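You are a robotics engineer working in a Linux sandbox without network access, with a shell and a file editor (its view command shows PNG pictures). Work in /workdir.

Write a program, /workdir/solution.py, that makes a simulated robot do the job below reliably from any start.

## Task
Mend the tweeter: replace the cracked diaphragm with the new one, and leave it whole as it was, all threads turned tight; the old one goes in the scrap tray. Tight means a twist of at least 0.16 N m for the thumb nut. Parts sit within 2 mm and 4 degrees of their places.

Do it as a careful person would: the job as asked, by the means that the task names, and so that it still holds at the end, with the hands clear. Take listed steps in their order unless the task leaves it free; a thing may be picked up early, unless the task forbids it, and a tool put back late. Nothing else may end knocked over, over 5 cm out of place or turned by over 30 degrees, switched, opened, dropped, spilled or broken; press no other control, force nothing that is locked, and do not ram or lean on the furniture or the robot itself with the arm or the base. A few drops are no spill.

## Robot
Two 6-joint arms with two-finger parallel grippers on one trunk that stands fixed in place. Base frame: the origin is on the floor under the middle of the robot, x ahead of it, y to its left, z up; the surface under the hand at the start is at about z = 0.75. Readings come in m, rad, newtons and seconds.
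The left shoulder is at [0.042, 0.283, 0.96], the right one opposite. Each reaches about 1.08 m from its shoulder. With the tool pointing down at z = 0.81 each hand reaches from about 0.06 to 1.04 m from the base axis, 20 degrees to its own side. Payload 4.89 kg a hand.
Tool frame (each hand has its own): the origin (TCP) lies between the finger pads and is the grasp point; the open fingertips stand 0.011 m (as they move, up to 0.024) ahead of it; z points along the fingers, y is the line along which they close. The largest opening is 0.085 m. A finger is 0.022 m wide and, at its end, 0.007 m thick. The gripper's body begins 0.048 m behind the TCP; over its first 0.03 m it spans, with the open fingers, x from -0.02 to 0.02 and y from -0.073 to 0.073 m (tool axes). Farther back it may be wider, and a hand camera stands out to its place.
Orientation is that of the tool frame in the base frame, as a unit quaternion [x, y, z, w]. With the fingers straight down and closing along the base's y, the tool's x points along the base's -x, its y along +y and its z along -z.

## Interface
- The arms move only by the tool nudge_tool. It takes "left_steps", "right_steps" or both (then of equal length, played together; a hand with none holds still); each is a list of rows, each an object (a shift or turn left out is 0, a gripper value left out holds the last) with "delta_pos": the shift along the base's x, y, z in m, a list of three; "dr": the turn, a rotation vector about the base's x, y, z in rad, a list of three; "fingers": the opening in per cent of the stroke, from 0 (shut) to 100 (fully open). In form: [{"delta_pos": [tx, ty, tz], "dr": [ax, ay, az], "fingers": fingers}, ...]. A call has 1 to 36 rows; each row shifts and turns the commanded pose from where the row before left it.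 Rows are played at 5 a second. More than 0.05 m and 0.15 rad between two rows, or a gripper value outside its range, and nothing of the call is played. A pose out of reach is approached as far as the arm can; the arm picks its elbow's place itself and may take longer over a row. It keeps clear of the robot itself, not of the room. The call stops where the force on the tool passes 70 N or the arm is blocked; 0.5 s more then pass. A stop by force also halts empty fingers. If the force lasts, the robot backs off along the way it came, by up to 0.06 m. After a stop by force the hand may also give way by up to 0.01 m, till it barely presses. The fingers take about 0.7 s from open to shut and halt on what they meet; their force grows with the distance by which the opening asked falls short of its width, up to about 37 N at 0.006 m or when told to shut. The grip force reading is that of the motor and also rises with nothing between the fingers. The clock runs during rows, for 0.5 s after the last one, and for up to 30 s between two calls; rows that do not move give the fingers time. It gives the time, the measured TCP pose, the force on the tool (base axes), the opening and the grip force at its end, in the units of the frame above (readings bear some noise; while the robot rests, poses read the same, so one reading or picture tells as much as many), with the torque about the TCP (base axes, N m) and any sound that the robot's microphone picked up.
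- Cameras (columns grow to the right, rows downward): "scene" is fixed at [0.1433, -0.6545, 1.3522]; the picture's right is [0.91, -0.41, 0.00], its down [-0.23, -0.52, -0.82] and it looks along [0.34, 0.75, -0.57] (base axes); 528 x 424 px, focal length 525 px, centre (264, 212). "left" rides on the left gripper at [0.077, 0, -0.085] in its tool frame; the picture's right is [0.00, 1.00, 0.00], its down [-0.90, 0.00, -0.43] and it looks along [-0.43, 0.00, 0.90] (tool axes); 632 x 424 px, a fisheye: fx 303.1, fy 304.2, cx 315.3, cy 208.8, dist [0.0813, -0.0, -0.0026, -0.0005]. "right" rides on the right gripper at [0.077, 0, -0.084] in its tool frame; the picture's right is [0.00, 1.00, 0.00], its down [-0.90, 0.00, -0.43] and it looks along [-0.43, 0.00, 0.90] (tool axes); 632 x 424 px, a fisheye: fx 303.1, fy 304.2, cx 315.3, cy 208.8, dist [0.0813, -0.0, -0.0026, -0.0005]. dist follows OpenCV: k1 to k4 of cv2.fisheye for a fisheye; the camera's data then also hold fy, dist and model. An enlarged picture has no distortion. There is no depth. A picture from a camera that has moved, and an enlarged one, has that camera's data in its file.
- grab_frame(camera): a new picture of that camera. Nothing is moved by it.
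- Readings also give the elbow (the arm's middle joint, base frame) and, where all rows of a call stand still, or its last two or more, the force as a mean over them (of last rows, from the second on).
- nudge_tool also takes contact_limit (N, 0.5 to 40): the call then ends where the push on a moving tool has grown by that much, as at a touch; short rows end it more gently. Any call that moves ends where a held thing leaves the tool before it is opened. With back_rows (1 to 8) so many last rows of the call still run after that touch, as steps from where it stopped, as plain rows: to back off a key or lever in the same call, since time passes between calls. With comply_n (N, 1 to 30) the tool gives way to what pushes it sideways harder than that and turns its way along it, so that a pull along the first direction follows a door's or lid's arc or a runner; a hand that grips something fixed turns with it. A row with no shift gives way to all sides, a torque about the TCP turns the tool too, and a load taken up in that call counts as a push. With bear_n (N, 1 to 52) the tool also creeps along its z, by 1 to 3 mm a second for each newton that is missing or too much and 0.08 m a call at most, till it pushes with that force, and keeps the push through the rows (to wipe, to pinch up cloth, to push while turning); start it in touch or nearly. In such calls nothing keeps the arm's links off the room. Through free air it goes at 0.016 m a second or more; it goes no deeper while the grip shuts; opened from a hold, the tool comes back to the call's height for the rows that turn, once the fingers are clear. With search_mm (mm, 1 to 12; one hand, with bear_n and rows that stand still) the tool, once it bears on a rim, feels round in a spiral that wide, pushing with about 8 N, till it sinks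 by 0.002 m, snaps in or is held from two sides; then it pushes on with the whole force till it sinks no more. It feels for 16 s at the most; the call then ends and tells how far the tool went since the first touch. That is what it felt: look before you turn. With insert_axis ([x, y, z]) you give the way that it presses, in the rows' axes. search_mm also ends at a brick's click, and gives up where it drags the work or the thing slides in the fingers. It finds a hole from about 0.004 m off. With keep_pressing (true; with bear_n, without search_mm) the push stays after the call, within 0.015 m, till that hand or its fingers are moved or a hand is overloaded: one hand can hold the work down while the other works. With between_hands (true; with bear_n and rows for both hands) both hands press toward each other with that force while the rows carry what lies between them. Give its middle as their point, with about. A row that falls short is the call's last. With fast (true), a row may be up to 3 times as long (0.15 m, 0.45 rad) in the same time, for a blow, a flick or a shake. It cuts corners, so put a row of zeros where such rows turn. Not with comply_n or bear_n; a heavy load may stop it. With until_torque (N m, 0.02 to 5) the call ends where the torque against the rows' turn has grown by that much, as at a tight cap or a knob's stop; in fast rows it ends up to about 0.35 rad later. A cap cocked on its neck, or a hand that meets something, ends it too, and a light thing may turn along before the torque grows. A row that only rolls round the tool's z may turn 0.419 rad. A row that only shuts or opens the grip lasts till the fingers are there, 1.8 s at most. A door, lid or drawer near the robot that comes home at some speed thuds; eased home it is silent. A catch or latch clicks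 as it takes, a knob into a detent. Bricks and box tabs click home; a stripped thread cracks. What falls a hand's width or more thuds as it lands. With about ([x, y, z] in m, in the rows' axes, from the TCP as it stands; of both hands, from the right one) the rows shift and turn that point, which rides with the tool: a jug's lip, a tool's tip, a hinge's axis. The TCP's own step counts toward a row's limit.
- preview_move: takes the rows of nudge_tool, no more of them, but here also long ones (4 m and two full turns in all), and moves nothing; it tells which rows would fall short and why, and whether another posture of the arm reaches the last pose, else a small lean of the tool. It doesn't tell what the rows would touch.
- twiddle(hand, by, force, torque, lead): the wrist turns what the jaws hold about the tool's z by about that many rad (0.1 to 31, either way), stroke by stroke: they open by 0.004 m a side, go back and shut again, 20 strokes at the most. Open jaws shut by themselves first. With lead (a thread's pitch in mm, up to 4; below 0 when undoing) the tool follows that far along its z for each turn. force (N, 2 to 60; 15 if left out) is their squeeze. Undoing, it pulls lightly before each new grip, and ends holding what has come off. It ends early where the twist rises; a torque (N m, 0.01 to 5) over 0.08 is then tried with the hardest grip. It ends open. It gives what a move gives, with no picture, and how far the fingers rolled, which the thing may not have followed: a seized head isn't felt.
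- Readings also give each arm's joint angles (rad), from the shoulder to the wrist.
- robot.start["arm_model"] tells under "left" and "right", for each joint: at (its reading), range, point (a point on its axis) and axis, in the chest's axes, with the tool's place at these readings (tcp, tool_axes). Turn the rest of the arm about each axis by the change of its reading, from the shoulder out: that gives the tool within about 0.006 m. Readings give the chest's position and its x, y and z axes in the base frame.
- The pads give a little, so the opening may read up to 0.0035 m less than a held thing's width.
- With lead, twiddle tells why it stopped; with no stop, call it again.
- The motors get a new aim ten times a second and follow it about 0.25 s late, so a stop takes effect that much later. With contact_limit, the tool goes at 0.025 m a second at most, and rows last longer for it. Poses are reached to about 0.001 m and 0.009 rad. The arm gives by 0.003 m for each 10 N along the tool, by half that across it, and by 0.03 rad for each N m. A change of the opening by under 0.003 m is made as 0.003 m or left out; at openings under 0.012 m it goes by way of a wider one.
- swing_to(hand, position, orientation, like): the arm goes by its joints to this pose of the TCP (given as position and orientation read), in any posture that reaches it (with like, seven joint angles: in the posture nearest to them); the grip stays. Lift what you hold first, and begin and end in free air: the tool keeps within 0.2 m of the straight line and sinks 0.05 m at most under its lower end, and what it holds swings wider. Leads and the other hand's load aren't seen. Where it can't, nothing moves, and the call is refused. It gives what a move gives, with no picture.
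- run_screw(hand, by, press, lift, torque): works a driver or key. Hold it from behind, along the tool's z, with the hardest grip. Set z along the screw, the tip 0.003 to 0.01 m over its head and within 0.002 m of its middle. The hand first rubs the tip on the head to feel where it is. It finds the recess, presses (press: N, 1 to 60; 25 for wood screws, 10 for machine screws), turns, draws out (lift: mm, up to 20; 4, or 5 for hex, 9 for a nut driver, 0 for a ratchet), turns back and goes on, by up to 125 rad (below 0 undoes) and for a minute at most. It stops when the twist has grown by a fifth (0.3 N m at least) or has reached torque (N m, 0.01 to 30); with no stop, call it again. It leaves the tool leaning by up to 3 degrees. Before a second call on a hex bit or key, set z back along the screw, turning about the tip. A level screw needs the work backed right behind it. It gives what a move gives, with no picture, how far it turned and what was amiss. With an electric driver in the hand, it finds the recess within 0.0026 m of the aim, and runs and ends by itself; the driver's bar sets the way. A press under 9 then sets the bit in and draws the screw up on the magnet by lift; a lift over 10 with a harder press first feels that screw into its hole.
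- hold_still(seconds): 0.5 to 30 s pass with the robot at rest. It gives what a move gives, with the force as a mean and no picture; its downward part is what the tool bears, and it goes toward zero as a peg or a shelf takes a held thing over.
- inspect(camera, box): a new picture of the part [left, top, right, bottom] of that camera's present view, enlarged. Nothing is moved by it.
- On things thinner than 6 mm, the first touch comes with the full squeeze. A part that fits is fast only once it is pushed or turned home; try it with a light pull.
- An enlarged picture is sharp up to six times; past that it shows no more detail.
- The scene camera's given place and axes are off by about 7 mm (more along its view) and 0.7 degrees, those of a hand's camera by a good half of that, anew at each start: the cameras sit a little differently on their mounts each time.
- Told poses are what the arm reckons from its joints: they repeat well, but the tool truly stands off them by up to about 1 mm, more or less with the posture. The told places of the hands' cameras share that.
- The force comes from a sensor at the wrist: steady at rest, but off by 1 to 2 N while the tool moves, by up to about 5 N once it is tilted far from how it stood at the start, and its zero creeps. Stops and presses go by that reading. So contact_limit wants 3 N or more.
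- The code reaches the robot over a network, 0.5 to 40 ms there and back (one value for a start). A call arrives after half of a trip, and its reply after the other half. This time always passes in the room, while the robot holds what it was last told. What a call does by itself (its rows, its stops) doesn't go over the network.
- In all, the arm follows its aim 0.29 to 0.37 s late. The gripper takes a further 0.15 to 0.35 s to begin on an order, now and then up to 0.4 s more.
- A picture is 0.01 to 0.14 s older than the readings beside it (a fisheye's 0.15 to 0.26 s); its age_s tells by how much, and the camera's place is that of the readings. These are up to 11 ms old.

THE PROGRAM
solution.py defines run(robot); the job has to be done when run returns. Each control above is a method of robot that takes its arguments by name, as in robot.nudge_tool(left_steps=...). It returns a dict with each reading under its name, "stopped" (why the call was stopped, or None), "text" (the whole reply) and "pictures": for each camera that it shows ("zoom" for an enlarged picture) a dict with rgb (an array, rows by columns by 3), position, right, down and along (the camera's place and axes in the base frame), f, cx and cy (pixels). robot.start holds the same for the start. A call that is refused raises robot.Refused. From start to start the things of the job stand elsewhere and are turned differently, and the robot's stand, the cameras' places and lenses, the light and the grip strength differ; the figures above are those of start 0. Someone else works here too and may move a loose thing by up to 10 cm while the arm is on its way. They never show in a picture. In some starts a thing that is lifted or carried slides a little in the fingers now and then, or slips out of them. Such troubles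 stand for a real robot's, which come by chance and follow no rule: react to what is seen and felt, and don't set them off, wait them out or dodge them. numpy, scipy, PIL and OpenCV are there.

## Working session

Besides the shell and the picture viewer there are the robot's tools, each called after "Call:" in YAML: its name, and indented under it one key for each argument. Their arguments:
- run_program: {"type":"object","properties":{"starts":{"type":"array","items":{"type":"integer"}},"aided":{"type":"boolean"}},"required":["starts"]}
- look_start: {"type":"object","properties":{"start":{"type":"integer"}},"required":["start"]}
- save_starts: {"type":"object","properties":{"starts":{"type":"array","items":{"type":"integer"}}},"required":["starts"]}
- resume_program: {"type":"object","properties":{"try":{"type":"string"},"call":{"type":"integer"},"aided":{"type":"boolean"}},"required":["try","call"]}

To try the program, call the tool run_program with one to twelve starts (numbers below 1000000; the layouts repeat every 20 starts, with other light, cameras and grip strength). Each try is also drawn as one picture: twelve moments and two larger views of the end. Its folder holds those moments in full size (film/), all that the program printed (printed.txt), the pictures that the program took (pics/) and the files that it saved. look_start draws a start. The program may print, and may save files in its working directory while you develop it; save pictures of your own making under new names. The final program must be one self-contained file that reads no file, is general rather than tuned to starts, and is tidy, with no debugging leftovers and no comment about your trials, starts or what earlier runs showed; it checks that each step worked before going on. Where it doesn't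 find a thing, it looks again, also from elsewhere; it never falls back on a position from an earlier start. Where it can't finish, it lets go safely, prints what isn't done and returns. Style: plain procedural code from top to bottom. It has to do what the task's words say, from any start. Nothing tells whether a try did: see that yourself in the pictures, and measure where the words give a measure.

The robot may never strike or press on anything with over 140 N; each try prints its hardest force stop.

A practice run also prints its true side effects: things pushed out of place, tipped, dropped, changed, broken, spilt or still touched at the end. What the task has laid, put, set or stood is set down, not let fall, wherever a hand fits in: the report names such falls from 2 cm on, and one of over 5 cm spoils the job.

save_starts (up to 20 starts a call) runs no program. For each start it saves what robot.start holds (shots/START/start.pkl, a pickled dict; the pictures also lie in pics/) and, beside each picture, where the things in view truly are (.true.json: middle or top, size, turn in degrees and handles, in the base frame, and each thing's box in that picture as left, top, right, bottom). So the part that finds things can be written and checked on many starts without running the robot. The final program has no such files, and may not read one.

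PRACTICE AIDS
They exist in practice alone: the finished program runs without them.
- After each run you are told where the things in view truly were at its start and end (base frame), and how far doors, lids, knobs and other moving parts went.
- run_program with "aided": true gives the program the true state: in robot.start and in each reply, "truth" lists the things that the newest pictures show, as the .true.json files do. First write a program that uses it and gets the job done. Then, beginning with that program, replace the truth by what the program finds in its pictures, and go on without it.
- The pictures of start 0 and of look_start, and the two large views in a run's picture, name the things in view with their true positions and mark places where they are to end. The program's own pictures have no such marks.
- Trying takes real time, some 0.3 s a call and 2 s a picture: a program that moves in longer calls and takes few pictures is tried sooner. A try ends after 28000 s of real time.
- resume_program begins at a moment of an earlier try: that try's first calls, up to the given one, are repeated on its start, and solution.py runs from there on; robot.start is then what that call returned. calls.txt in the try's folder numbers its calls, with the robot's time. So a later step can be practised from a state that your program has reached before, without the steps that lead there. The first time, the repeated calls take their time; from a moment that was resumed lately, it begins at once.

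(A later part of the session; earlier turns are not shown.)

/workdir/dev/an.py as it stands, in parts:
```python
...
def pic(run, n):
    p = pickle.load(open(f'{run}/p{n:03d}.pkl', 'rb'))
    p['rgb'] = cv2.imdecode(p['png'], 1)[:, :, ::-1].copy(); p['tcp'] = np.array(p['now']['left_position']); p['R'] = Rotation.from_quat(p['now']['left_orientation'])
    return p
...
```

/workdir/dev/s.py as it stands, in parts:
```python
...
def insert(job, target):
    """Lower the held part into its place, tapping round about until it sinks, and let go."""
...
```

```bash
cd /workdir; for s in 29 30; do echo "=== $s"; grep -n -A14 "^TROUBLE" runs/019_start$s/log.txt | grep "see\|TROUBLE" | cut -c1-260; done; for s in 35 38; do echo "=== $s"; grep -n -B6 -A16 "^TROUBLE.*seen" runs/019_start$s/log.txt | grep "see\|TROUBLE\|release"| cut -c1-260; done;  echo 34; grep -n -B12 -A0 -m2 "^TROUBLE" runs/019_start34/log.txt | cut -c1-260
```

```text
=== 29
335:TROUBLE in put_on/fetch/reach_for the fingers met something on the way down
341-   see new diaphragm pic 36 0.21s  | q=0.62 [0.4022 0.0382 0.7599] [0. 0. 0.] col=[18.22  0.77 52.58  0.11] err=[ 0.2  0.2 -0.1] yaw=-5.0 tilt=0 | q=0.47 [0.3945 0.3046 0.7599] [0. 0. 0.] col=[  4.37   0.88 131.27   0.26] err=[ -7.5 266.6  -0.1] yaw=-5.0 t
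347-   see new diaphragm pic 37 0.03s  | q=0.99 [0.403  0.0383 0.7602] [-0.2 -2.6  0. ] col=[19.68  0.87 48.37  0.1 ] err=[1.  0.3 0.2] yaw=-5.0 tilt=0
=== 30
375:TROUBLE in put_on/fetch/reach_for the fingers met something on the way down
381-   see new diaphragm pic 41 0.18s  | q=0.69 [0.4037 0.0259 0.7596] [0. 0. 0.] col=[17.3   0.81 32.13  0.19] err=[-1.3 -0.1 -0.4] yaw=0.0 tilt=0 | q=0.57 [0.2694 0.2057 0.7596] [0. 0. 0.] col=[  1.97   0.93 103.99   0.27] err=[-135.6  179.7   -0.4] yaw=0.0 
387-   see new diaphragm pic 42 0.07s  | q=0.89 [0.4052 0.0262 0.759 ] [-0.1 -3.5  0. ] col=[19.46  0.88 33.04  0.19] err=[ 0.2  0.2 -1. ] yaw=0.0 tilt=0
=== 35
517-   see seated pad pic 52 0.06s  | q=0.63 [0.3434 0.1811 0.8174] [ 0.2 -6.6 -0. ] col=[48.19  0.37] err=[ 0.4  0.1 -0.6] yaw=1.0 tilt=0
518:TROUBLE in put_on/check_seated it is not seen sitting in its place
523-   see pad pic 54 0.39s  | q=0.51 [0.5643 0.3874 0.7597] [0. 0. 0.] col=[44.9   0.16] err=[221.3 206.4 -58.3] yaw=1.0 tilt=0 | q=0.47 [0.5027 0.1405 0.7597] [0. 0. 0.] col=[42.94  0.12] err=[159.7 -40.5 -58.3] yaw=1.0 tilt=0 | q=0.45 [ 0.5773 -0.1286  0.75
529-   see seated pad pic 55 0.61s  | q=0.76 [0.3425 0.1807 0.8182] [-1.9  2.2 -0. ] col=[47.94  0.36] err=[-0.5 -0.3  0.2] yaw=1.0 tilt=0
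530-   see seated pad pic 55 0.46s  | q=0.72 [0.3433 0.1807 0.8175] [-0.5 -6.9 -0. ] col=[48.03  0.37] err=[ 0.3 -0.3 -0.5] yaw=1.0 tilt=0
531-   see seated pad pic 55 0.40s  | q=0.74 [0.3433 0.1807 0.8176] [-0.8 -7.1 -0. ] col=[48.07  0.37] err=[ 0.3 -0.3 -0.4] yaw=1.0 tilt=0
532-   see seated pad pic 55 0.23s  | q=0.72 [0.3432 0.1808 0.8176] [-0.  -6.9 -0. ] col=[47.99  0.37] err=[ 0.2 -0.2 -0.4] yaw=1.0 tilt=0
533-   see seated pad pic 55 0.33s  | q=0.46 [0.3297 0.1865 0.8418] [ 6.8  7.1 -0. ] col=[47.73  0.37] err=[-13.3   5.5  23.8] yaw=1.0 tilt=0
534-   see seated pad pic 55 0.23s  | q=0.48 [0.3293 0.1744 0.8438] [  1.8 -12.2  -0. ] col=[47.48  0.37] err=[-13.7  -6.6  25.8] yaw=1.0 tilt=0
=== 38
529-   see seated pad pic 62 0.06s  | q=0.88 [0.4413 0.231  0.8189] [10.6 -1.5  0.8] col=[45.97  0.27] err=[-0.7  1.   0.9] yaw=2.0 tilt=0
530:TROUBLE in put_on/check_seated it is not seen sitting in its place
535-   see pad pic 64 0.32s  | q=0.49 [0.6834 0.2919 0.7598] [0. 0. 0.] col=[26.12  0.14] err=[241.4  61.9 -58.2] yaw=2.0 tilt=0 | q=0.48 [ 0.6114 -0.0121  0.7598] [0. 0. 0.] col=[32.92  0.14] err=[ 169.4 -242.1  -58.2] yaw=2.0 tilt=0 | q=0.46 [0.6779 0.268  0
541-   see seated pad pic 65 0.46s  | q=0.83 [0.4411 0.2302 0.8188] [0.3 0.6 0.8] col=[46.07  0.27] err=[-0.9  0.2  0.8] yaw=2.0 tilt=0
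542-   see seated pad pic 65 0.30s  | q=0.84 [0.441  0.2303 0.8189] [1.2 0.9 0.8] col=[46.15  0.27] err=[-1.   0.3  0.9] yaw=2.0 tilt=0
543-   see seated pad pic 65 0.13s  | q=0.83 [0.441  0.2303 0.8189] [1.5 1.  0.8] col=[46.16  0.27] err=[-1.   0.3  0.9] yaw=2.0 tilt=0
544-   see seated pad pic 65 0.18s  | q=0.83 [0.441  0.2303 0.8189] [1.5 0.9 0.8] col=[46.16  0.27] err=[-1.   0.3  0.9] yaw=2.0 tilt=0
545-   see seated pad pic 65 0.17s  | q=0.45 [0.4346 0.227  0.832 ] [-15.1  -1.3   0.8] col=[45.75  0.27] err=[-7.4 -3.  14. ] yaw=2.0 tilt=0
546-   see seated pad pic 65 0.17s  NONE truth [([0.442, 0.23, 0.824], 0)]
34
381-  put_on/look_from_above t=498.8 d=[ -0.5 -34.6   0. ] w=[ 0.004 -0.002  0.   ]   -> p=[0.3425 0.132  0.9293] q6=0.463 F=[0.4, 0.3, -0.1] Tz=0.0 gap=0.0612 g=0.0  
382-  put_on/look_from_above t=500.0 d=[ 0.1 -1.3 -9.7] w=[-0.01   0.002  0.   ]   -> p=[0.343  0.1295 0.9198] q6=0.461 F=[0.5, 0.1, 0.3] Tz=0.02 gap=0.0612 g=0.0  
383-   pic 41 inspect
384-   see magnet pic 41 0.31s  | q=0.84 [0.3426 0.1307 0.7596] [0.  0.  0.1] col=[44.5   0.22] err=[ 0.6  0.7 -0.4] yaw=0.0 tilt=0
385-  reach_for/look_from_above t=502.8 d=[ -0.8 270.9  -0.2] w=[ 0.002 -0.002  0.   ]   -> p=[0.3417 0.4004 0.9197] q6=-0.429 F=[0.2, -0.6, -0.4] Tz=0.01 gap=0.0612 g=0.1  
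386-   pic 42 inspect
387-   see ring pic 42 0.03s  | q=0.90 [0.3418 0.4014 0.7596] [0.  0.  0.1] col=[5.43 0.78] err=[-0.2  0.4 -0.4] yaw=0.0 tilt=0
388-  reach_for/release      t=503.7 d=[0. 0. 0.] w=[0 0 0] [61.0]  -> p=[0.3417 0.4004 0.9197] q6=-0.429 F=[0.3, -0.5, -0.3] Tz=0.01 gap=0.0612 g=0.1  
389-  fetch/reach_for        t=504.5 d=[ 0.1  1.  -0.1] w=[0.004 0.002 0.002]   -> p=[0.3425 0.4025 0.9196] q6=-0.436 F=[0.5, -0.1, -0.2] Tz=-0.01 gap=0.0612 g=0.1  
390-  fetch/reach_for        t=510.7 d=[   0.    0. -136.] w=[0. 0. 0.]  [5] -> p=[0.3419 0.4017 0.7833] q6=-0.435 F=[0.4, -0.2, -0.1] Tz=0.0 gap=0.0612 g=0.2  
391-  fetch/squeeze          t=511.7 d=[0. 0. 0.] w=[0 0 0] [46.0]  -> p=[0.3421 0.4018 0.7832] q6=-0.435 F=[0.3, -0.1, -0.3] Tz=0.01 gap=0.046 g=0.2  
392-  squeeze/release        t=513.1 d=[0. 0. 0.] w=[0 0 0] [61.0]  -> p=[0.3421 0.4018 0.7832] q6=-0.435 F=[0.3, -0.1, -0.3] Tz=0.0 gap=0.0612 g=0.1  
393:TROUBLE in put_on/fetch/squeeze the fingers did not close on it
--
407-  put_on/look_from_above t=529.7 d=[  53.8 -322.3    0. ] w=[-0.002 -0.002  0.002]   -> p=[0.3424 0.1304 0.929 ] q6=0.461 F=[0.9, -0.2, 0.0] Tz=0.01 gap=0.0691 g=0.0  
408-  put_on/look_from_above t=530.9 d=[ 0.2  0.3 -9.4] w=[-0.004 -0.002  0.002]   -> p=[0.3431 0.1312 0.9198] q6=0.459 F=[0.0, -0.4, 0.2] Tz=0.0 gap=0.0691 g=0.0  
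409-   pic 46 inspect
410-   see magnet pic 46 0.27s  | q=0.83 [0.3425 0.1308 0.7596] [0.  0.  0.1] col=[43.92  0.24] err=[ 0.5  0.8 -0.4] yaw=0.0 tilt=0
411-  reach_for/look_from_above t=533.8 d=[-53.9 287.2  -0.2] w=[0.    0.006 0.   ]   -> p=[0.2892 0.4179 0.9198] q6=-0.613 F=[0.5, -0.6, 0.0] Tz=0.0 gap=0.0691 g=0.1  
412-   pic 47 inspect
413-   see ring pic 47 0.04s  | q=0.83 [0.2899 0.4181 0.7596] [0. 0. 0.] col=[4.9  0.83] err=[ 0.9  1.1 -0.4] yaw=-4.0 tilt=0
414-  reach_for/release      t=535.1 d=[0. 0. 0.] w=[0 0 0] [61.0]  -> p=[0.2892 0.4179 0.9199] q6=-0.613 F=[0.6, -0.7, 0.2] Tz=0.0 gap=0.0612 g=0.0  
415-  fetch/reach_for        t=535.9 d=[ 0.7  0.2 -0.3] w=[-0.002 -0.004  0.002]   -> p=[0.2904 0.4185 0.92  ] q6=-0.611 F=[0.5, -0.5, -0.3] Tz=-0.02 gap=0.0612 g=0.0  
416-  fetch/reach_for        t=539.7 d=[   0.     0.  -136.4] w=[0. 0. 0.]  [5] -> p=[0.2904 0.4182 0.8452] q6=-0.611 F=[0.7, -0.4, 0.3] Tz=0.02 gap=0.0612 g=0.0  ["left hand out of reach, approached as far as the arm can: row 16 (row 16: the arm would meet th
417-  fetch/squeeze          t=541.1 d=[0. 0. 0.] w=[0 0 0] [46.0]  -> p=[0.2904 0.4182 0.8453] q6=-0.611 F=[0.7, -0.4, 0.4] Tz=0.01 gap=0.046 g=0.0  
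418-  squeeze/release        t=542.4 d=[0. 0. 0.] w=[0 0 0] [61.0]  -> p=[0.2904 0.4182 0.8453] q6=-0.611 F=[0.5, -0.3, 0.4] Tz=0.01 gap=0.0612 g=0.1  
419:TROUBLE in put_on/fetch/squeeze the fingers did not close on it
```

```bash
cd /workdir; grep -n -B62 -A3 -m1 "^TROUBLE" runs/019_start38/log.txt | grep -v "align" | cut -c1-230 | sed 's/STOP stopped in row/STOP/; s/(left hand).*//'
```

```text
347-  put_on/insert          t=499.8 d=[0. 0. 4.] w=[0. 0. 0.]   -> p=[0.4434 0.2293 0.8258] q6=0.157 F=[0.0, 0.4, -0.8] Tz=0.0 gap=0.0499 g=17.2  
348-  insert/hold_over       t=500.9 d=[0. 0. 0.] w=[0. 0. 0.]   -> p=[0.4435 0.2293 0.8259] q6=0.155 F=[0.0, 0.2, -0.3] Tz=0.0 gap=0.0499 g=16.5  
349-   pic 38 inspect
350-   see new diaphragm pic 38 0.10s  | q=0.96 [0.4423 0.2298 0.8045] [-0.1  4.8  0.7] col=[17.    0.9  34.17  0.17] err=[-1.7  0.8  2.5] yaw=1.0 tilt=6
351-  insert/hold_over       t=501.9 d=[-1.6  0.3  0. ] w=[ 0.001 -0.084  0.   ]   -> p=[0.4419 0.2296 0.8272] q6=0.161 F=[2.5, -0.4, 1.0] Tz=-0.07 gap=0.0499 g=17.0  
352-  put_on/insert          t=503.6 d=[  0.    0.  -13.9] w=[0. 0. 0.]  [4] -> p=[0.4421 0.2298 0.823 ] q6=0.159 F=[0.0, 0.0, 0.0] Tz=-0.02 gap=0.0499 g=16.5 STOP 6 
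353-  put_on/insert          t=504.7 d=[0. 0. 4.] w=[0. 0. 0.]   -> p=[0.4422 0.2294 0.8275] q6=0.162 F=[0.0, 0.4, -0.7] Tz=-0.02 gap=0.0499 g=16.7  
354-  insert/hold_over       t=505.7 d=[0. 0. 0.] w=[0. 0. 0.]   -> p=[0.4422 0.2294 0.8274] q6=0.162 F=[0.0, 0.4, -0.5] Tz=-0.02 gap=0.0499 g=16.4  
355-   pic 39 inspect
356-   see new diaphragm pic 39 0.07s  | q=0.97 [0.4422 0.2297 0.8057] [-0.   1.6  0.7] col=[16.74  0.9  34.08  0.17] err=[-0.8  0.7  1.7] yaw=1.0 tilt=2
357-  insert/hold_over       t=506.7 d=[0.2 0.4 0. ] w=[0. 0. 0.]   -> p=[0.4422 0.2294 0.8274] q6=0.162 F=[-0.1, 0.3, -0.2] Tz=-0.02 gap=0.0499 g=17.0  
365-  put_on/insert          t=516.6 d=[  0.    0.  -13.2] w=[0. 0. 0.]  [4] -> p=[0.4442 0.23   0.8229] q6=0.159 F=[-0.2, 0.7, 0.8] Tz=0.0 gap=0.0499 g=16.6 STOP 8 
366-  put_on/insert          t=517.7 d=[0. 0. 4.] w=[0. 0. 0.]   -> p=[0.4441 0.23   0.8266] q6=0.159 F=[0.1, 0.4, -0.7] Tz=-0.02 gap=0.0499 g=16.5  
368-  put_on/insert          t=520.7 d=[  0.    0.  -13.1] w=[0. 0. 0.]  [4] -> p=[0.4423 0.2305 0.8222] q6=0.157 F=[0.3, 0.3, 0.0] Tz=-0.02 gap=0.0499 g=16.6 STOP 8 
369-  put_on/insert          t=521.7 d=[0. 0. 4.] w=[0. 0. 0.]   -> p=[0.4422 0.2305 0.826 ] q6=0.159 F=[0.2, 0.5, -0.9] Tz=-0.02 gap=0.0499 g=16.2  
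372-  put_on/insert          t=525.6 d=[  0.    0.  -12.5] w=[0. 0. 0.]  [4] -> p=[0.4422 0.2299 0.8221] q6=0.159 F=[1.4, -0.3, -1.1] Tz=-0.03 gap=0.0499 g=17.1 STOP 8 
373-  put_on/insert          t=526.6 d=[0. 0. 4.] w=[0. 0. 0.]   -> p=[0.4417 0.2299 0.8257] q6=0.155 F=[3.0, 0.2, -2.3] Tz=-0.12 gap=0.0499 g=16.4  
375-  put_on/insert          t=529.3 d=[  0.   0. -12.] w=[0. 0. 0.]  [4] -> p=[0.4423 0.2297 0.822 ] q6=0.161 F=[0.0, 0.6, 0.7] Tz=-0.02 gap=0.0499 g=16.9 STOP 6 
376-  put_on/insert          t=530.4 d=[0. 0. 4.] w=[0. 0. 0.]   -> p=[0.4422 0.2295 0.8259] q6=0.161 F=[0.4, 0.6, -0.6] Tz=-0.03 gap=0.0499 g=16.3  
377-  insert/hold_over       t=531.4 d=[0. 0. 0.] w=[0. 0. 0.]   -> p=[0.4422 0.2295 0.8259] q6=0.161 F=[0.4, 0.6, -0.6] Tz=-0.03 gap=0.0499 g=16.6  
378-   pic 40 inspect
379-   see new diaphragm pic 40 0.07s  | q=0.84 [0.4421 0.2301 0.8047] [-0.1  4.9  0.7] col=[15.93  0.89 33.49  0.17] err=[-1.9  0.1  2.7] yaw=1.0 tilt=6
380-  insert/hold_over       t=532.4 d=[-1.5 -0.1 -0.1] w=[ 0.001 -0.086  0.   ]   -> p=[0.4435 0.2297 0.8271] q6=0.162 F=[10.3, -0.2, 0.3] Tz=-0.23 gap=0.0499 g=16.3  
384-  put_on/insert          t=536.3 d=[  0.    0.  -14.4] w=[0. 0. 0.]  [4] -> p=[0.443  0.2293 0.8271] q6=0.166 F=[2.0, 0.2, -1.2] Tz=0.01 gap=0.0499 g=16.2 STOP 4 
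385-  put_on/insert          t=537.3 d=[0. 0. 4.] w=[0. 0. 0.]   -> p=[0.4429 0.2295 0.8313] q6=0.168 F=[0.4, 1.0, -0.9] Tz=-0.04 gap=0.0499 g=16.3  
387-  put_on/insert          t=539.8 d=[  0.    0.  -18.7] w=[0. 0. 0.]  [4] -> p=[0.4424 0.2311 0.8287] q6=0.162 F=[1.0, 0.1, -0.2] Tz=-0.05 gap=0.0499 g=17.4 STOP 6 
388-  put_on/insert          t=540.9 d=[0. 0. 4.] w=[0. 0. 0.]   -> p=[0.4415 0.2312 0.8328] q6=0.164 F=[0.0, 0.7, -1.0] Tz=-0.04 gap=0.0499 g=17.0  
391-  put_on/insert          t=543.9 d=[  0.    0.  -19.7] w=[0. 0. 0.]  [4] -> p=[0.4396 0.2307 0.8326] q6=0.166 F=[0.6, 0.2, -1.3] Tz=-0.03 gap=0.0499 g=17.0 STOP 4 
392-  put_on/insert          t=544.9 d=[0. 0. 4.] w=[0. 0. 0.]   -> p=[0.4394 0.2308 0.8364] q6=0.166 F=[0.2, 1.7, -1.4] Tz=-0.06 gap=0.0499 g=15.8  
396-  put_on/insert          t=549.5 d=[  0.    0.  -23.4] w=[0. 0. 0.]  [4] -> p=[0.4394 0.2294 0.8326] q6=0.169 F=[0.5, 0.2, -0.4] Tz=-0.03 gap=0.0499 g=16.7 STOP 7 
397-  put_on/insert          t=550.5 d=[0. 0. 4.] w=[0. 0. 0.]   -> p=[0.4392 0.2292 0.8365] q6=0.169 F=[0.3, 0.2, -1.6] Tz=-0.03 gap=0.0499 g=17.1  
402-  put_on/insert          t=556.0 d=[  0.    0.  -23.7] w=[0. 0. 0.]  [4] -> p=[0.4405 0.2283 0.832 ] q6=0.171 F=[2.0, -0.1, -0.1] Tz=-0.05 gap=0.0499 g=16.7 STOP 7 
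403-  put_on/insert          t=557.1 d=[0. 0. 4.] w=[0. 0. 0.]   -> p=[0.4402 0.2284 0.8358] q6=0.171 F=[0.8, 0.5, -1.6] Tz=-0.02 gap=0.0499 g=16.3  
407-  put_on/insert          t=562.2 d=[  0.    0.  -23.1] w=[0. 0. 0.]  [4] -> p=[0.4422 0.2282 0.8293] q6=0.169 F=[1.9, 0.4, -0.5] Tz=-0.07 gap=0.0499 g=17.0 STOP 10 
408-  put_on/insert          t=563.3 d=[0. 0. 4.] w=[0. 0. 0.]   -> p=[0.4418 0.2284 0.8336] q6=0.171 F=[0.6, 1.0, -1.6] Tz=-0.04 gap=0.0499 g=16.1  
409:TROUBLE in put_on/insert it does not go into its place
410-  withdraw               t=567.5 d=[ 0.   0.  86.2] w=[0. 0. 0.]  [15] -> p=[0.4413 0.2283 0.9197] q6=0.171 F=[-0.3, 0.9, -2.4] Tz=-0.03 gap=0.0499 g=16.4  
411-  withdraw/free_spot     t=568.8 d=[ 0.   0.  60.1] w=[0. 0. 0.]   -> p=[0.4409 0.2284 0.9803] q6=0.171 F=[0.9, -0.5, -1.6] Tz=0.0 gap=0.0499 g=16.8  
412-  withdraw/free_spot     t=570.2 d=[ 1.5  1.7 -0.5] w=[ 0.004  0.168 -0.012]   -> p=[0.4429 0.23   0.9796] q6=0.143 F=[-0.2, 0.4, 0.5] Tz=-0.01 gap=0.0499 g=17.2  
```

```bash
cd /workdir; f(){ cut -c1-230 | sed 's/STOP stopped in row/STOP/; s/(left hand).*//'; }; sed -n 318,347p runs/019_start38/log.txt | f; echo; sed -n 413,475p runs/019_start38/log.txt | grep "see\|insert" | f
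```

```text
  scrap/look_from_above  t=468.0 d=[ 0.2  0.1 -0.5] w=[-0.004 -0.002  0.004]   -> p=[ 0.4203 -0.0149  0.9195] q6=0.644 F=[-0.3, -0.4, -0.5] Tz=0.0 gap=0.0611 g=0.0  
   pic 33 inspect
   see cracked diaphragm pic 33 0.18s  | q=0.94 [ 0.4198 -0.0157  0.7638] [ 0.  0. -0.] col=[18.48  0.85 28.12  0.74] err=[-0.2  0.3 -0.2] yaw=0.0 tilt=0
== put_on ['new diaphragm'] t 468.0
  put_on/look_from_above t=470.6 d=[ 21.5 245.    0.3] w=[ 0.004  0.002 -0.006]   -> p=[0.4417 0.2296 0.9198] q6=0.14 F=[0.3, 0.2, -0.7] Tz=-0.01 gap=0.0611 g=0.1  
   pic 34 inspect
   see magnet pic 34 0.19s  | q=0.85 [0.4424 0.2301 0.7598] [0.  0.  0.5] col=[36.67  0.14] err=[ 0.4  0.1 -0.2] yaw=0.0 tilt=0
  reach_for/look_from_above t=472.7 d=[  45.6 -128.2    0. ] w=[-0.004  0.     0.006]   -> p=[0.4874 0.1009 0.9199] q6=0.389 F=[-0.3, 0.4, -0.4] Tz=0.0 gap=0.0611 g=0.0  
   pic 35 inspect
   see new diaphragm pic 35 0.04s  | q=1.00 [0.4874 0.1015 0.7598] [0. 0. 0.] col=[18.83  0.86 32.35  0.17] err=[ 0.4 -0.5 -0.2] yaw=0.0 tilt=0
  reach_for/release      t=473.7 d=[0. 0. 0.] w=[0 0 0] [61.0]  -> p=[0.4874 0.1011 0.92  ] q6=0.389 F=[-0.1, -0.1, 0.0] Tz=0.0 gap=0.0611 g=0.0  
  fetch/reach_for        t=474.5 d=[ 0.   0.4 -0.2] w=[ 0.004 -0.004 -0.004]   -> p=[0.4874 0.1011 0.92  ] q6=0.393 F=[-0.4, 0.5, 0.0] Tz=0.01 gap=0.0611 g=0.1  
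  fetch/reach_for        t=480.8 d=[   0.     0.  -137.2] w=[0. 0. 0.]  [5] -> p=[0.4874 0.1021 0.782 ] q6=0.391 F=[0.8, -0.4, 0.7] Tz=0.01 gap=0.0611 g=0.0  
  fetch/squeeze          t=482.1 d=[0. 0. 0.] w=[0 0 0] [46.0]  -> p=[0.4874 0.1021 0.7819] q6=0.382 F=[0.2, 0.1, 0.5] Tz=0.01 gap=0.0499 g=16.6  
  insert/carry           t=483.7 d=[  0.   0. 108.] w=[0. 0. 0.]   -> p=[0.4873 0.1022 0.8904] q6=0.382 F=[0.5, -0.2, -1.0] Tz=0.0 gap=0.0499 g=16.6  
  insert/carry           t=485.2 d=[-44.9 127.9  -0.5] w=[-0.004  0.002  0.014]   -> p=[0.4422 0.2296 0.8895] q6=0.157 F=[-0.2, 0.2, 0.4] Tz=0.0 gap=0.0499 g=16.8  
  insert/hold_over       t=486.3 d=[0. 0. 0.] w=[0. 0. 0.]   -> p=[0.4421 0.2295 0.8896] q6=0.157 F=[-0.1, 0.0, 0.4] Tz=-0.01 gap=0.0499 g=16.8  
   pic 36 inspect
   see new diaphragm pic 36 0.04s  | q=0.95 [0.4412 0.2301 0.8678] [ 0.  -0.4  0.7] col=[16.07  0.9  36.08  0.2 ] err=[-0.8  0.1 -0.2] yaw=1.0 tilt=0
  insert/hold_over       t=487.2 d=[1.3 0.  0. ] w=[0. 0. 0.]   -> p=[0.4436 0.2294 0.8895] q6=0.157 F=[-0.2, -0.1, 0.1] Tz=0.01 gap=0.0499 g=16.6  
  put_on/insert          t=490.9 d=[  0.    0.  -57.9] w=[0. 0. 0.]  [4] -> p=[0.4442 0.2297 0.8324] q6=0.155 F=[0.4, 0.1, 0.2] Tz=0.02 gap=0.0499 g=17.1  
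  insert/hold_over       t=491.9 d=[0. 0. 0.] w=[0. 0. 0.]   -> p=[0.4442 0.2297 0.8324] q6=0.155 F=[0.5, 0.0, -0.1] Tz=0.02 gap=0.0499 g=16.5  
   pic 37 inspect
   see new diaphragm pic 37 0.07s  | q=0.98 [0.4434 0.2303 0.8108] [ 0.  -0.3  0.7] col=[15.75  0.91 34.86  0.18] err=[-0.6  0.3  0.8] yaw=1.0 tilt=0
  insert/hold_over       t=492.9 d=[-0.9 -0.2  0. ] w=[0. 0. 0.]   -> p=[0.4434 0.2291 0.8323] q6=0.157 F=[-0.1, 0.3, 0.2] Tz=0.03 gap=0.0499 g=16.8  
  insert/align           t=493.8 d=[-0.1  0.2  0. ] w=[0. 0. 0.]   -> p=[0.4429 0.2299 0.8323] q6=0.155 F=[-0.4, -0.2, -0.2] Tz=0.02 gap=0.0499 g=16.9  
  insert/align           t=494.6 d=[ 0.2 -0.2  0. ] w=[0. 0. 0.]   -> p=[0.4428 0.2299 0.8322] q6=0.155 F=[-0.4, -0.2, -0.2] Tz=0.02 gap=0.0499 g=17.1  
  insert/align           t=495.5 d=[ 0.3 -0.2  0. ] w=[0. 0. 0.]   -> p=[0.4434 0.229  0.8323] q6=0.157 F=[-0.1, 0.2, 0.1] Tz=0.02 gap=0.0499 g=16.7  
  put_on/insert          t=498.7 d=[  0.    0.  -18.9] w=[0. 0. 0.]  [4] -> p=[0.4436 0.2293 0.8222] q6=0.155 F=[0.1, 0.4, 0.8] Tz=0.02 gap=0.0499 g=16.5 STOP 13 
  put_on/insert          t=499.8 d=[0. 0. 4.] w=[0. 0. 0.]   -> p=[0.4434 0.2293 0.8258] q6=0.157 F=[0.0, 0.4, -0.8] Tz=0.0 gap=0.0499 g=17.2  

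   see new diaphragm pic 42 0.06s  | q=0.87 [0.4963 0.1186 0.8097] [-0.   9.6  0.2] col=[18.62  0.87 32.05  0.18] err=[-2.7  0.6  4.7] yaw=1.0 tilt=10
   see new diaphragm pic 43 0.16s  | q=0.71 [0.4988 0.1175 0.7598] [0. 0. 0.] col=[16.73  0.74 30.72  0.19] err=[-0.2 -0.5 -0.2] yaw=1.0 tilt=0
   see new diaphragm pic 44 0.08s  | q=1.00 [0.4995 0.1177 0.7597] [-0.9 -2.4  0. ] col=[17.91  0.86 31.08  0.18] err=[ 0.5 -0.3 -0.3] yaw=1.0 tilt=0
   see magnet pic 46 0.14s  | q=0.84 [0.4419 0.2304 0.7598] [0.  0.  0.8] col=[35.35  0.15] err=[-0.1  0.4 -0.2] yaw=1.0 tilt=0
   see new diaphragm pic 47 0.04s  | q=1.00 [0.4993 0.1177 0.7598] [0. 0. 0.] col=[18.67  0.87 34.64  0.17] err=[ 0.3 -0.3 -0.2] yaw=1.0 tilt=0
  insert/carry           t=607.8 d=[  0.   0. 108.] w=[0. 0. 0.]   -> p=[0.4996 0.1177 0.8908] q6=0.346 F=[-0.1, 0.5, -0.5] Tz=0.0 gap=0.0499 g=17.3  
  insert/carry           t=609.2 d=[-57.7 112.7  -0.3] w=[-0.002  0.006  0.018]   -> p=[0.4413 0.2308 0.8903] q6=0.157 F=[0.9, 0.0, -0.3] Tz=0.01 gap=0.0499 g=16.8  
  insert/hold_over       t=610.3 d=[0. 0. 0.] w=[0. 0. 0.]   -> p=[0.4415 0.2304 0.8904] q6=0.157 F=[0.7, -0.2, -0.1] Tz=0.0 gap=0.0499 g=17.0  
   see new diaphragm pic 48 0.09s  | q=0.99 [0.441  0.2306 0.868 ] [-0.   0.   0.8] col=[16.02  0.91 36.62  0.2 ] err=[-0.   0.6 -0. ] yaw=2.0 tilt=1
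  insert/hold_over       t=611.3 d=[ 0.9 -0.2  0. ] w=[0. 0. 0.]   -> p=[0.443  0.2301 0.8901] q6=0.157 F=[0.0, -0.6, 0.2] Tz=-0.01 gap=0.0499 g=16.9  
  put_on/insert          t=615.0 d=[  0.    0.  -57.9] w=[0. 0. 0.]  [4] -> p=[0.4426 0.2305 0.8324] q6=0.157 F=[-0.4, 0.1, 0.1] Tz=0.02 gap=0.0499 g=17.2  
  insert/hold_over       t=616.0 d=[0. 0. 0.] w=[0. 0. 0.]   -> p=[0.4426 0.2305 0.8323] q6=0.157 F=[-0.3, 0.2, -0.1] Tz=0.02 gap=0.0499 g=17.0  
   see new diaphragm pic 49 0.11s  | q=0.99 [0.4421 0.2308 0.8101] [-0.   0.   0.8] col=[15.98  0.91 33.94  0.18] err=[-0.9  0.8  0.1] yaw=2.0 tilt=1
  insert/hold_over       t=617.0 d=[-0.2 -0.4  0. ] w=[0. 0. 0.]   -> p=[0.4426 0.2305 0.8323] q6=0.157 F=[-0.2, -0.3, -0.1] Tz=0.01 gap=0.0499 g=16.5  
  insert/align           t=617.9 d=[-0.1 -0.2  0. ] w=[0. 0. 0.]   -> p=[0.4426 0.2305 0.8323] q6=0.157 F=[0.1, -0.4, 0.2] Tz=0.02 gap=0.0499 g=17.0  
  put_on/insert          t=621.5 d=[  0.    0.  -18.3] w=[0. 0. 0.]  [4] -> p=[0.4425 0.2294 0.8203] q6=0.159 F=[0.0, 0.5, 0.8] Tz=0.02 gap=0.0499 g=16.5 STOP 15 
  insert/release         t=622.7 d=[0. 0. 0.] w=[0 0 0] [61.0]  -> p=[0.4425 0.2294 0.8203] q6=0.159 F=[0.1, 0.4, 0.6] Tz=0.02 gap=0.0611 g=0.1  
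   see new diaphragm pic 50 0.05s  | q=0.98 [0.442  0.2296 0.7985] [-0.6 -0.7  0.8] col=[17.4   0.88 34.07  0.18] err=[ 0.  -0.4  0.5] yaw=2.0 tilt=0
   see magnet pic 52 0.59s  | q=0.80 [0.4417 0.2303 0.7598] [0.  0.  0.9] col=[35.21  0.13] err=[-0.3  0.3 -0.2] yaw=1.0 tilt=0
   see ring pic 53 0.03s  | q=0.84 [0.5058 0.4882 0.7598] [ 0.  0. -0.] col=[3.47 0.79] err=[-0.2  0.2 -0.2] yaw=1.0 tilt=0
```

```bash
cd /workdir; f(){ cut -c1-230 | sed 's/STOP stopped in row/STOP/; s/(left hand).*//'; }; awk '/^== put_on \[.ring/,/^== put_on \[.pad/' runs/019_start26/log.txt | grep "see\|insert\|squeeze" | grep -v align | f; sed -n 322,345p runs/019_start26/log.txt | grep see | f
```

```text
   see magnet pic 44 0.41s  | q=0.80 [0.3417 0.1805 0.7597] [0.  0.  0.5] col=[48.2   0.11] err=[-0.3  0.5 -0.3] yaw=0.0 tilt=0
   see ring pic 45 0.06s  | q=0.92 [0.3463 0.4511 0.7597] [0. 0. 0.] col=[4.1  0.79] err=[-0.7  0.1 -0.3] yaw=-12.0 tilt=0
  fetch/squeeze          t=549.2 d=[0. 0. 0.] w=[0 0 0] [46.0]  -> p=[0.3462 0.4505 0.7838] q6=-0.592 F=[-0.1, -0.5, -0.2] Tz=0.0 gap=0.0488 g=20.1  
  insert/carry           t=550.9 d=[  0.   0. 108.] w=[0. 0. 0.]   -> p=[0.346  0.4505 0.8913] q6=-0.592 F=[-0.3, -0.5, -0.6] Tz=-0.01 gap=0.0488 g=20.4  
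  insert/carry           t=553.0 d=[  -4.3 -270.     0.5] w=[0.    0.004 0.008]   -> p=[0.3417 0.1812 0.8921] q6=0.342 F=[-0.3, 0.1, -0.1] Tz=0.01 gap=0.0488 g=20.1  
  insert/hold_over       t=554.1 d=[0. 0. 0.] w=[0. 0. 0.]   -> p=[0.3419 0.1811 0.892 ] q6=0.342 F=[-0.6, 0.0, -0.4] Tz=0.01 gap=0.0488 g=20.7  
   see ring pic 46 0.14s  | q=0.85 [0.3427 0.1811 0.8678] [-0.   0.2  0.6] col=[3.83 0.8 ] err=[ 0.7  0.1 -0.2] yaw=-12.0 tilt=0
  insert/hold_over       t=555.2 d=[-1.  -0.6  0. ] w=[0. 0. 0.]   -> p=[0.341  0.1806 0.892 ] q6=0.344 F=[-0.6, -0.1, -0.1] Tz=0.0 gap=0.0488 g=20.6  
  put_on/insert          t=558.5 d=[  0.    0.  -49.1] w=[0. 0. 0.]  [4] -> p=[0.3412 0.1807 0.8427] q6=0.344 F=[-0.5, -0.4, 0.1] Tz=0.0 gap=0.0488 g=20.4  
  insert/hold_over       t=559.5 d=[0. 0. 0.] w=[0. 0. 0.]   -> p=[0.3411 0.1807 0.8426] q6=0.344 F=[-0.2, -0.3, 0.2] Tz=0.0 gap=0.0488 g=20.1  
   see ring pic 47 0.12s  | q=0.81 [0.3419 0.1807 0.8182] [ 0.  -0.3  0.6] col=[3.79 0.81] err=[-0.1 -0.3 -0.8] yaw=-12.0 tilt=0
  insert/hold_over       t=560.6 d=[-0.2 -0.2  0. ] w=[0. 0. 0.]   -> p=[0.3412 0.1807 0.8426] q6=0.344 F=[-0.2, -0.3, 0.2] Tz=0.01 gap=0.0488 g=20.1  
  put_on/insert          t=563.5 d=[  0.    0.  -16.5] w=[0. 0. 0.]  [4] -> p=[0.3404 0.1805 0.834 ] q6=0.346 F=[0.0, -0.7, 0.8] Tz=0.01 gap=0.0484 g=18.8 STOP 12 
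  put_on/insert          t=564.6 d=[0. 0. 4.] w=[0. 0. 0.]   -> p=[0.3402 0.1805 0.8378] q6=0.344 F=[-0.1, -0.7, -0.1] Tz=-0.01 gap=0.0484 g=19.4  
  insert/hold_over       t=565.7 d=[0. 0. 0.] w=[0. 0. 0.]   -> p=[0.3403 0.1805 0.8378] q6=0.344 F=[-0.1, -0.5, 0.0] Tz=-0.01 gap=0.0484 g=19.2  
   see ring pic 48 0.26s  | q=0.77 [0.3418 0.1806 0.8139] [ 0.1 -5.5  0.6] col=[3.21 0.81] err=[ 0.8 -0.4  2.9] yaw=-13.0 tilt=6
  insert/hold_over       t=566.9 d=[ 2.2 -0.1  0. ] w=[-0.001  0.096  0.   ]   -> p=[0.3433 0.1806 0.838 ] q6=0.318 F=[-0.2, -0.8, -0.3] Tz=-0.02 gap=0.0484 g=19.4  
  put_on/insert          t=570.4 d=[  0.    0.  -12.1] w=[0. 0. 0.]  [4] -> p=[0.3425 0.1799 0.8358] q6=0.319 F=[0.3, -1.0, 0.4] Tz=-0.02 gap=0.0484 g=19.4 STOP 6 
  put_on/insert          t=571.5 d=[0. 0. 4.] w=[0. 0. 0.]   -> p=[0.3425 0.18   0.8395] q6=0.318 F=[-0.1, -1.0, -0.4] Tz=-0.02 gap=0.0484 g=18.6  
  insert/hold_over       t=572.5 d=[0. 0. 0.] w=[0. 0. 0.]   -> p=[0.3425 0.18   0.8395] q6=0.319 F=[-0.2, -1.0, -0.4] Tz=-0.02 gap=0.0484 g=19.3  
   see ring pic 49 0.22s  | q=0.80 [0.3415 0.1799 0.8155] [ 0.  -0.2  0.5] col=[3.68 0.81] err=[ 0.5 -0.1  0.5] yaw=-13.0 tilt=1
  insert/hold_over       t=573.7 d=[0.2 0.5 0. ] w=[0. 0. 0.]   -> p=[0.3425 0.18   0.8395] q6=0.318 F=[0.0, -1.0, -0.4] Tz=-0.02 gap=0.0484 g=19.0  
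  put_on/insert          t=576.7 d=[  0.    0.  -13.8] w=[0. 0. 0.]  [4] -> p=[0.3432 0.1806 0.8348] q6=0.316 F=[-0.1, -0.9, -0.4] Tz=-0.02 gap=0.0484 g=19.6 STOP 8 
  put_on/insert          t=577.8 d=[0. 0. 4.] w=[0. 0. 0.]   -> p=[0.3431 0.1809 0.8388] q6=0.316 F=[0.2, -1.0, -0.7] Tz=-0.03 gap=0.0484 g=19.3  
  put_on/insert          t=581.5 d=[  0.   0. -13.] w=[0. 0. 0.]  [4] -> p=[0.3429 0.1816 0.8353] q6=0.314 F=[0.3, -0.8, 0.3] Tz=-0.01 gap=0.0484 g=19.2 STOP 7 
  put_on/insert          t=582.6 d=[0. 0. 4.] w=[0. 0. 0.]   -> p=[0.3429 0.1817 0.8385] q6=0.314 F=[0.1, -0.9, -0.4] Tz=-0.01 gap=0.0484 g=19.2  
  put_on/insert          t=585.1 d=[  0.    0.  -12.8] w=[0. 0. 0.]  [4] -> p=[0.3419 0.1801 0.8359] q6=0.319 F=[-0.1, -1.0, 0.6] Tz=-0.01 gap=0.0484 g=19.2 STOP 6 
  put_on/insert          t=586.2 d=[0. 0. 4.] w=[0. 0. 0.]   -> p=[0.3419 0.1798 0.8395] q6=0.319 F=[-0.2, -0.8, -0.5] Tz=-0.03 gap=0.0484 g=19.6  
  put_on/insert          t=594.4 d=[  0.    0.  -13.7] w=[0. 0. 0.]  [4] -> p=[0.3431 0.1792 0.8361] q6=0.319 F=[0.0, -1.0, 0.1] Tz=-0.02 gap=0.0484 g=19.5 STOP 7 
  put_on/insert          t=595.5 d=[0. 0. 4.] w=[0. 0. 0.]   -> p=[0.3432 0.1795 0.84  ] q6=0.319 F=[-0.1, -1.0, -0.8] Tz=-0.01 gap=0.0484 g=18.9  
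  insert/hold_over       t=596.6 d=[0. 0. 0.] w=[0. 0. 0.]   -> p=[0.3432 0.1795 0.8399] q6=0.319 F=[0.0, -0.8, -0.7] Tz=-0.01 gap=0.0484 g=19.7  
   see ring pic 50 0.13s  | q=0.75 [0.3422 0.1794 0.8157] [ 0.  -1.3  0.5] col=[3.89 0.82] err=[0.2 0.4 0.7] yaw=-13.0 tilt=2
  insert/hold_over       t=597.6 d=[-0.5  1.1  0. ] w=[0. 0. 0.]   -> p=[0.3427 0.1803 0.8396] q6=0.318 F=[0.3, -1.1, -0.7] Tz=-0.02 gap=0.0484 g=18.8  
  put_on/insert          t=603.9 d=[  0.    0.  -14.6] w=[0. 0. 0.]  [4] -> p=[0.3437 0.1808 0.832 ] q6=0.316 F=[0.1, -1.3, 0.5] Tz=-0.02 gap=0.0484 g=19.1 STOP 11 
  insert/release         t=605.2 d=[0. 0. 0.] w=[0 0 0] [61.0]  -> p=[0.3437 0.1808 0.8319] q6=0.316 F=[0.0, -1.0, 0.0] Tz=-0.02 gap=0.0607 g=0.1  
   see ring pic 51 0.13s  | q=0.81 [0.3425 0.1812 0.8074] [1.9 0.8 0.5] col=[3.83 0.8 ] err=[-0.5  0.2 -0.6] yaw=-14.0 tilt=0
   see ring pic 31 0.16s  | q=0.70 [0.346  0.4503 0.7597] [0. 0. 0.] col=[4.8  0.73] err=[-1.  -0.7 -0.3] yaw=-12.0 tilt=0
   see ring pic 32 0.10s  | q=0.88 [0.3465 0.4512 0.7594] [ 1.4 -1.   0. ] col=[4.41 0.78] err=[-0.5  0.2 -0.6] yaw=-12.0 tilt=0
   see cracked diaphragm pic 34 0.05s  | q=0.83 [0.3417 0.1802 0.7977] [0.  0.  0.2] col=[20.36  0.88 28.87  0.76] err=[-0.3  0.2 -0.3] yaw=0.0 tilt=0
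```

```bash
cd /workdir; for s in 31 33 40; do echo "=== $s"; grep -B8 -A22 "^TROUBLE" runs/019_start$s/log.txt | grep "see\|TROUBLE" | cut -c1-200; done; python3 - <<'EOF'
import sys; sys.path.insert(0,'/workdir/dev')
from an import *
p=pic('/workdir/runs/019_start26',31)
for t in p['truth'][:6]: print(t)
EOF
sed -n 305,313p runs/019_start26/log.txt | cut -c1-170
```

```text
=== 31
   see pad pic 48 0.09s  | q=0.77 [0.4122 0.3795 0.7599] [ 0.   0.  -0.5] col=[47.42  0.27] err=[ 0.2 -0.5 -0.1] yaw=1.0 tilt=0
TROUBLE in put_on/fetch/squeeze the fingers did not close on it
   see pad pic 49 0.28s  | q=0.80 [0.354  0.4047 0.7599] [0. 0. 0.] col=[45.87  0.26] err=[ 0.  -0.3 -0.1] yaw=1.0 tilt=0
   see pad pic 50 0.07s  | q=0.80 [0.3535 0.4051 0.7604] [2.6 9.9 0. ] col=[47.03  0.27] err=[-0.5  0.1  0.4] yaw=1.0 tilt=0
   see magnet pic 52 0.24s  | q=0.84 [0.3427 0.1288 0.7599] [ 0.   0.  -0.2] col=[33.47  0.16] err=[ 0.7 -0.2 -0.1] yaw=0.0 tilt=0
   see pad pic 53 0.03s  | q=0.82 [0.3535 0.4051 0.7604] [2.6 9.9 0. ] col=[46.99  0.28] err=[-0.5  0.1  0.4] yaw=1.0 tilt=0
=== 33
   see cover pic 59 0.02s  NONE truth [([0.289, 0.294, 0.784], 0)]
   see cover pic 60 0.02s  NONE truth [([0.289, 0.294, 0.784], 0)]
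TROUBLE in put_on/fetch/reach_for/look_from_above the cover is not where it was
   see cover pic 61 0.87s  | q=0.72 [0.2892 0.2933 0.7599] [0.  0.  0.6] col=[86.64  0.04] err=[ 0.2 -0.7 -0.1] yaw=0.0 tilt=0
   see cover pic 62 0.32s  | q=0.88 [0.2892 0.2935 0.7602] [-0.2  0.4 -0.1] col=[77.9   0.03] err=[ 0.2 -0.5  0.2] yaw=0.0 tilt=0
   see magnet pic 64 0.45s  | q=0.81 [0.3428 0.1291 0.7599] [0.  0.  0.3] col=[57.99  0.12] err=[ 0.8  0.1 -0.1] yaw=0.0 tilt=0
   see cover pic 65 0.12s  | q=0.87 [0.2895 0.2936 0.7599] [ 0.   0.  -0.1] col=[73.61  0.04] err=[ 0.5 -0.4 -0.1] yaw=0.0 tilt=0
=== 40
   see cover pic 54 0.02s  NONE truth [([0.456, 0.258, 0.784], 0)]
   see cover pic 55 0.02s  NONE truth [([0.456, 0.258, 0.784], 0)]
TROUBLE in put_on/fetch/reach_for/look_from_above the cover is not where it was
   see cover pic 56 0.70s  | q=0.72 [0.4542 0.2575 0.7591] [0.  0.  0.3] col=[24.7   0.11] err=[-1.8 -0.5 -0.9] yaw=0.0 tilt=0
   see cover pic 57 0.27s  | q=0.74 [0.4553 0.258  0.7597] [0.3 0.5 0.8] col=[20.42  0.1 ] err=[-0.7 -0.  -0.3] yaw=0.0 tilt=0
   see magnet pic 59 0.40s  | q=0.77 [0.4421 0.0297 0.7591] [0.  0.  0.4] col=[34.77  0.13] err=[ 0.1 -0.3 -0.9] yaw=0.0 tilt=0
   see cover pic 60 0.12s  | q=0.83 [0.4557 0.2582 0.7591] [0.  0.  0.7] col=[21.04  0.11] err=[-0.3  0.2 -0.9] yaw=0.0 tilt=0
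{'name': 'new diaphragm', 'centre': [0.387, 0.052, 0.768], 'size': [0.05, 0.05, 0.017], 'yaw': -90.0, 'tilt': 0, 'foot_top_z': [0.76, 0.777]}
{'name': 'spacer ring', 'centre': [0.347, 0.451, 0.767], 'size': [0.05, 0.05, 0.014], 'yaw': -102.0, 'tilt': 0, 'foot_top_z': [0.76, 0.774]}
{'name': 'damping pad', 'centre': [0.41, 0.432, 0.766], 'size': [0.042, 0.042, 0.013], 'yaw': -90.0, 'tilt': 0, 'foot_top_z': [0.76, 0.773]}
{'name': 'tweeter cover', 'centre': [0.343, 0.33, 0.784], 'size': [0.1, 0.1, 0.049], 'yaw': -90.0, 'tilt': 0, 'foot_top_z': [0.76, 0.809]}
{'name': 'thumb nut', 'centre': [0.321, 0.06, 0.77], 'size': [0.023, 0.023, 0.021], 'yaw': -159.0, 'tilt': 0, 'foot_top_z': [0.76, 0.781]}
{'name': 'thumb nut', 'centre': [0.277, 0.091, 0.77], 'size': [0.023, 0.023, 0.021], 'yaw': -158.0, 'tilt': 0, 'foot_top_z': [0.76, 0.781]}
  reach_for/look_from_above t=428.8 d=[-0.7 -0.2  0. ] w=[-0.004  0.     0.004]   -> p=[0.3414 0.1797 0.9802] q6=0.339 F=[-0.1, -0.2, -0.4] Tz=0.01 gap=0.0528 g=0.1  
  reach_for/look_from_above t=430.3 d=[  0.5   0.3 -60.5] w=[ 0.004  0.004 -0.006]   -> p=[0.3415 0.1801 0.9196] q6=0.33 F=[-0.4, -0.5, 0.3] Tz=0.02 gap=0.0528 g=0.1  
   pic 29 inspect
   see ring pic 29 0.09s  | q=0.83 [0.3422 0.1806 0.8077] [0.  0.  0.2] col=[4.41 0.78] err=[ 0.2  0.6 -0.3] yaw=0.0 tilt=0
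  reach_for/release      t=431.9 d=[0. 0. 0.] w=[0 0 0] [61.0]  -> p=[0.3422 0.1805 0.9196] q6=0.328 F=[-0.3, -0.5, 0.0] Tz=0.01 gap=0.0607 g=0.1  
  fetch/reach_for        t=432.8 d=[0.  0.1 0.1] w=[ 0.    -0.008  0.007]   -> p=[0.3421 0.1805 0.9197] q6=0.337 F=[-0.1, -0.6, 0.3] Tz=0.02 gap=0.0607 g=0.1  
  fetch/reach_for        t=437.1 d=[  0.   0. -88.] w=[0. 0. 0.]  [5] -> p=[0.3422 0.1805 0.8317] q6=0.337 F=[-0.2, -0.6, 0.0] Tz=0.02 gap=0.0607 g=0.1  
  fetch/squeeze          t=438.4 d=[0. 0. 0.] w=[0 0 0] [46.0]  -> p=[0.3422 0.1805 0.8316] q6=0.337 F=[-0.2, -0.3, 0.1] Tz=0.02 gap=0.0499 g=19.6  
  take_off/fetch         t=441.7 d=[ 0.   0.  60.1] w=[0. 0. 0.]  [12] -> p=[0.342  0.1804 0.892 ] q6=0.337 F=[-0.4, -0.3, -0.8] Tz=-0.02 gap=0.0499 g=20.5  
```

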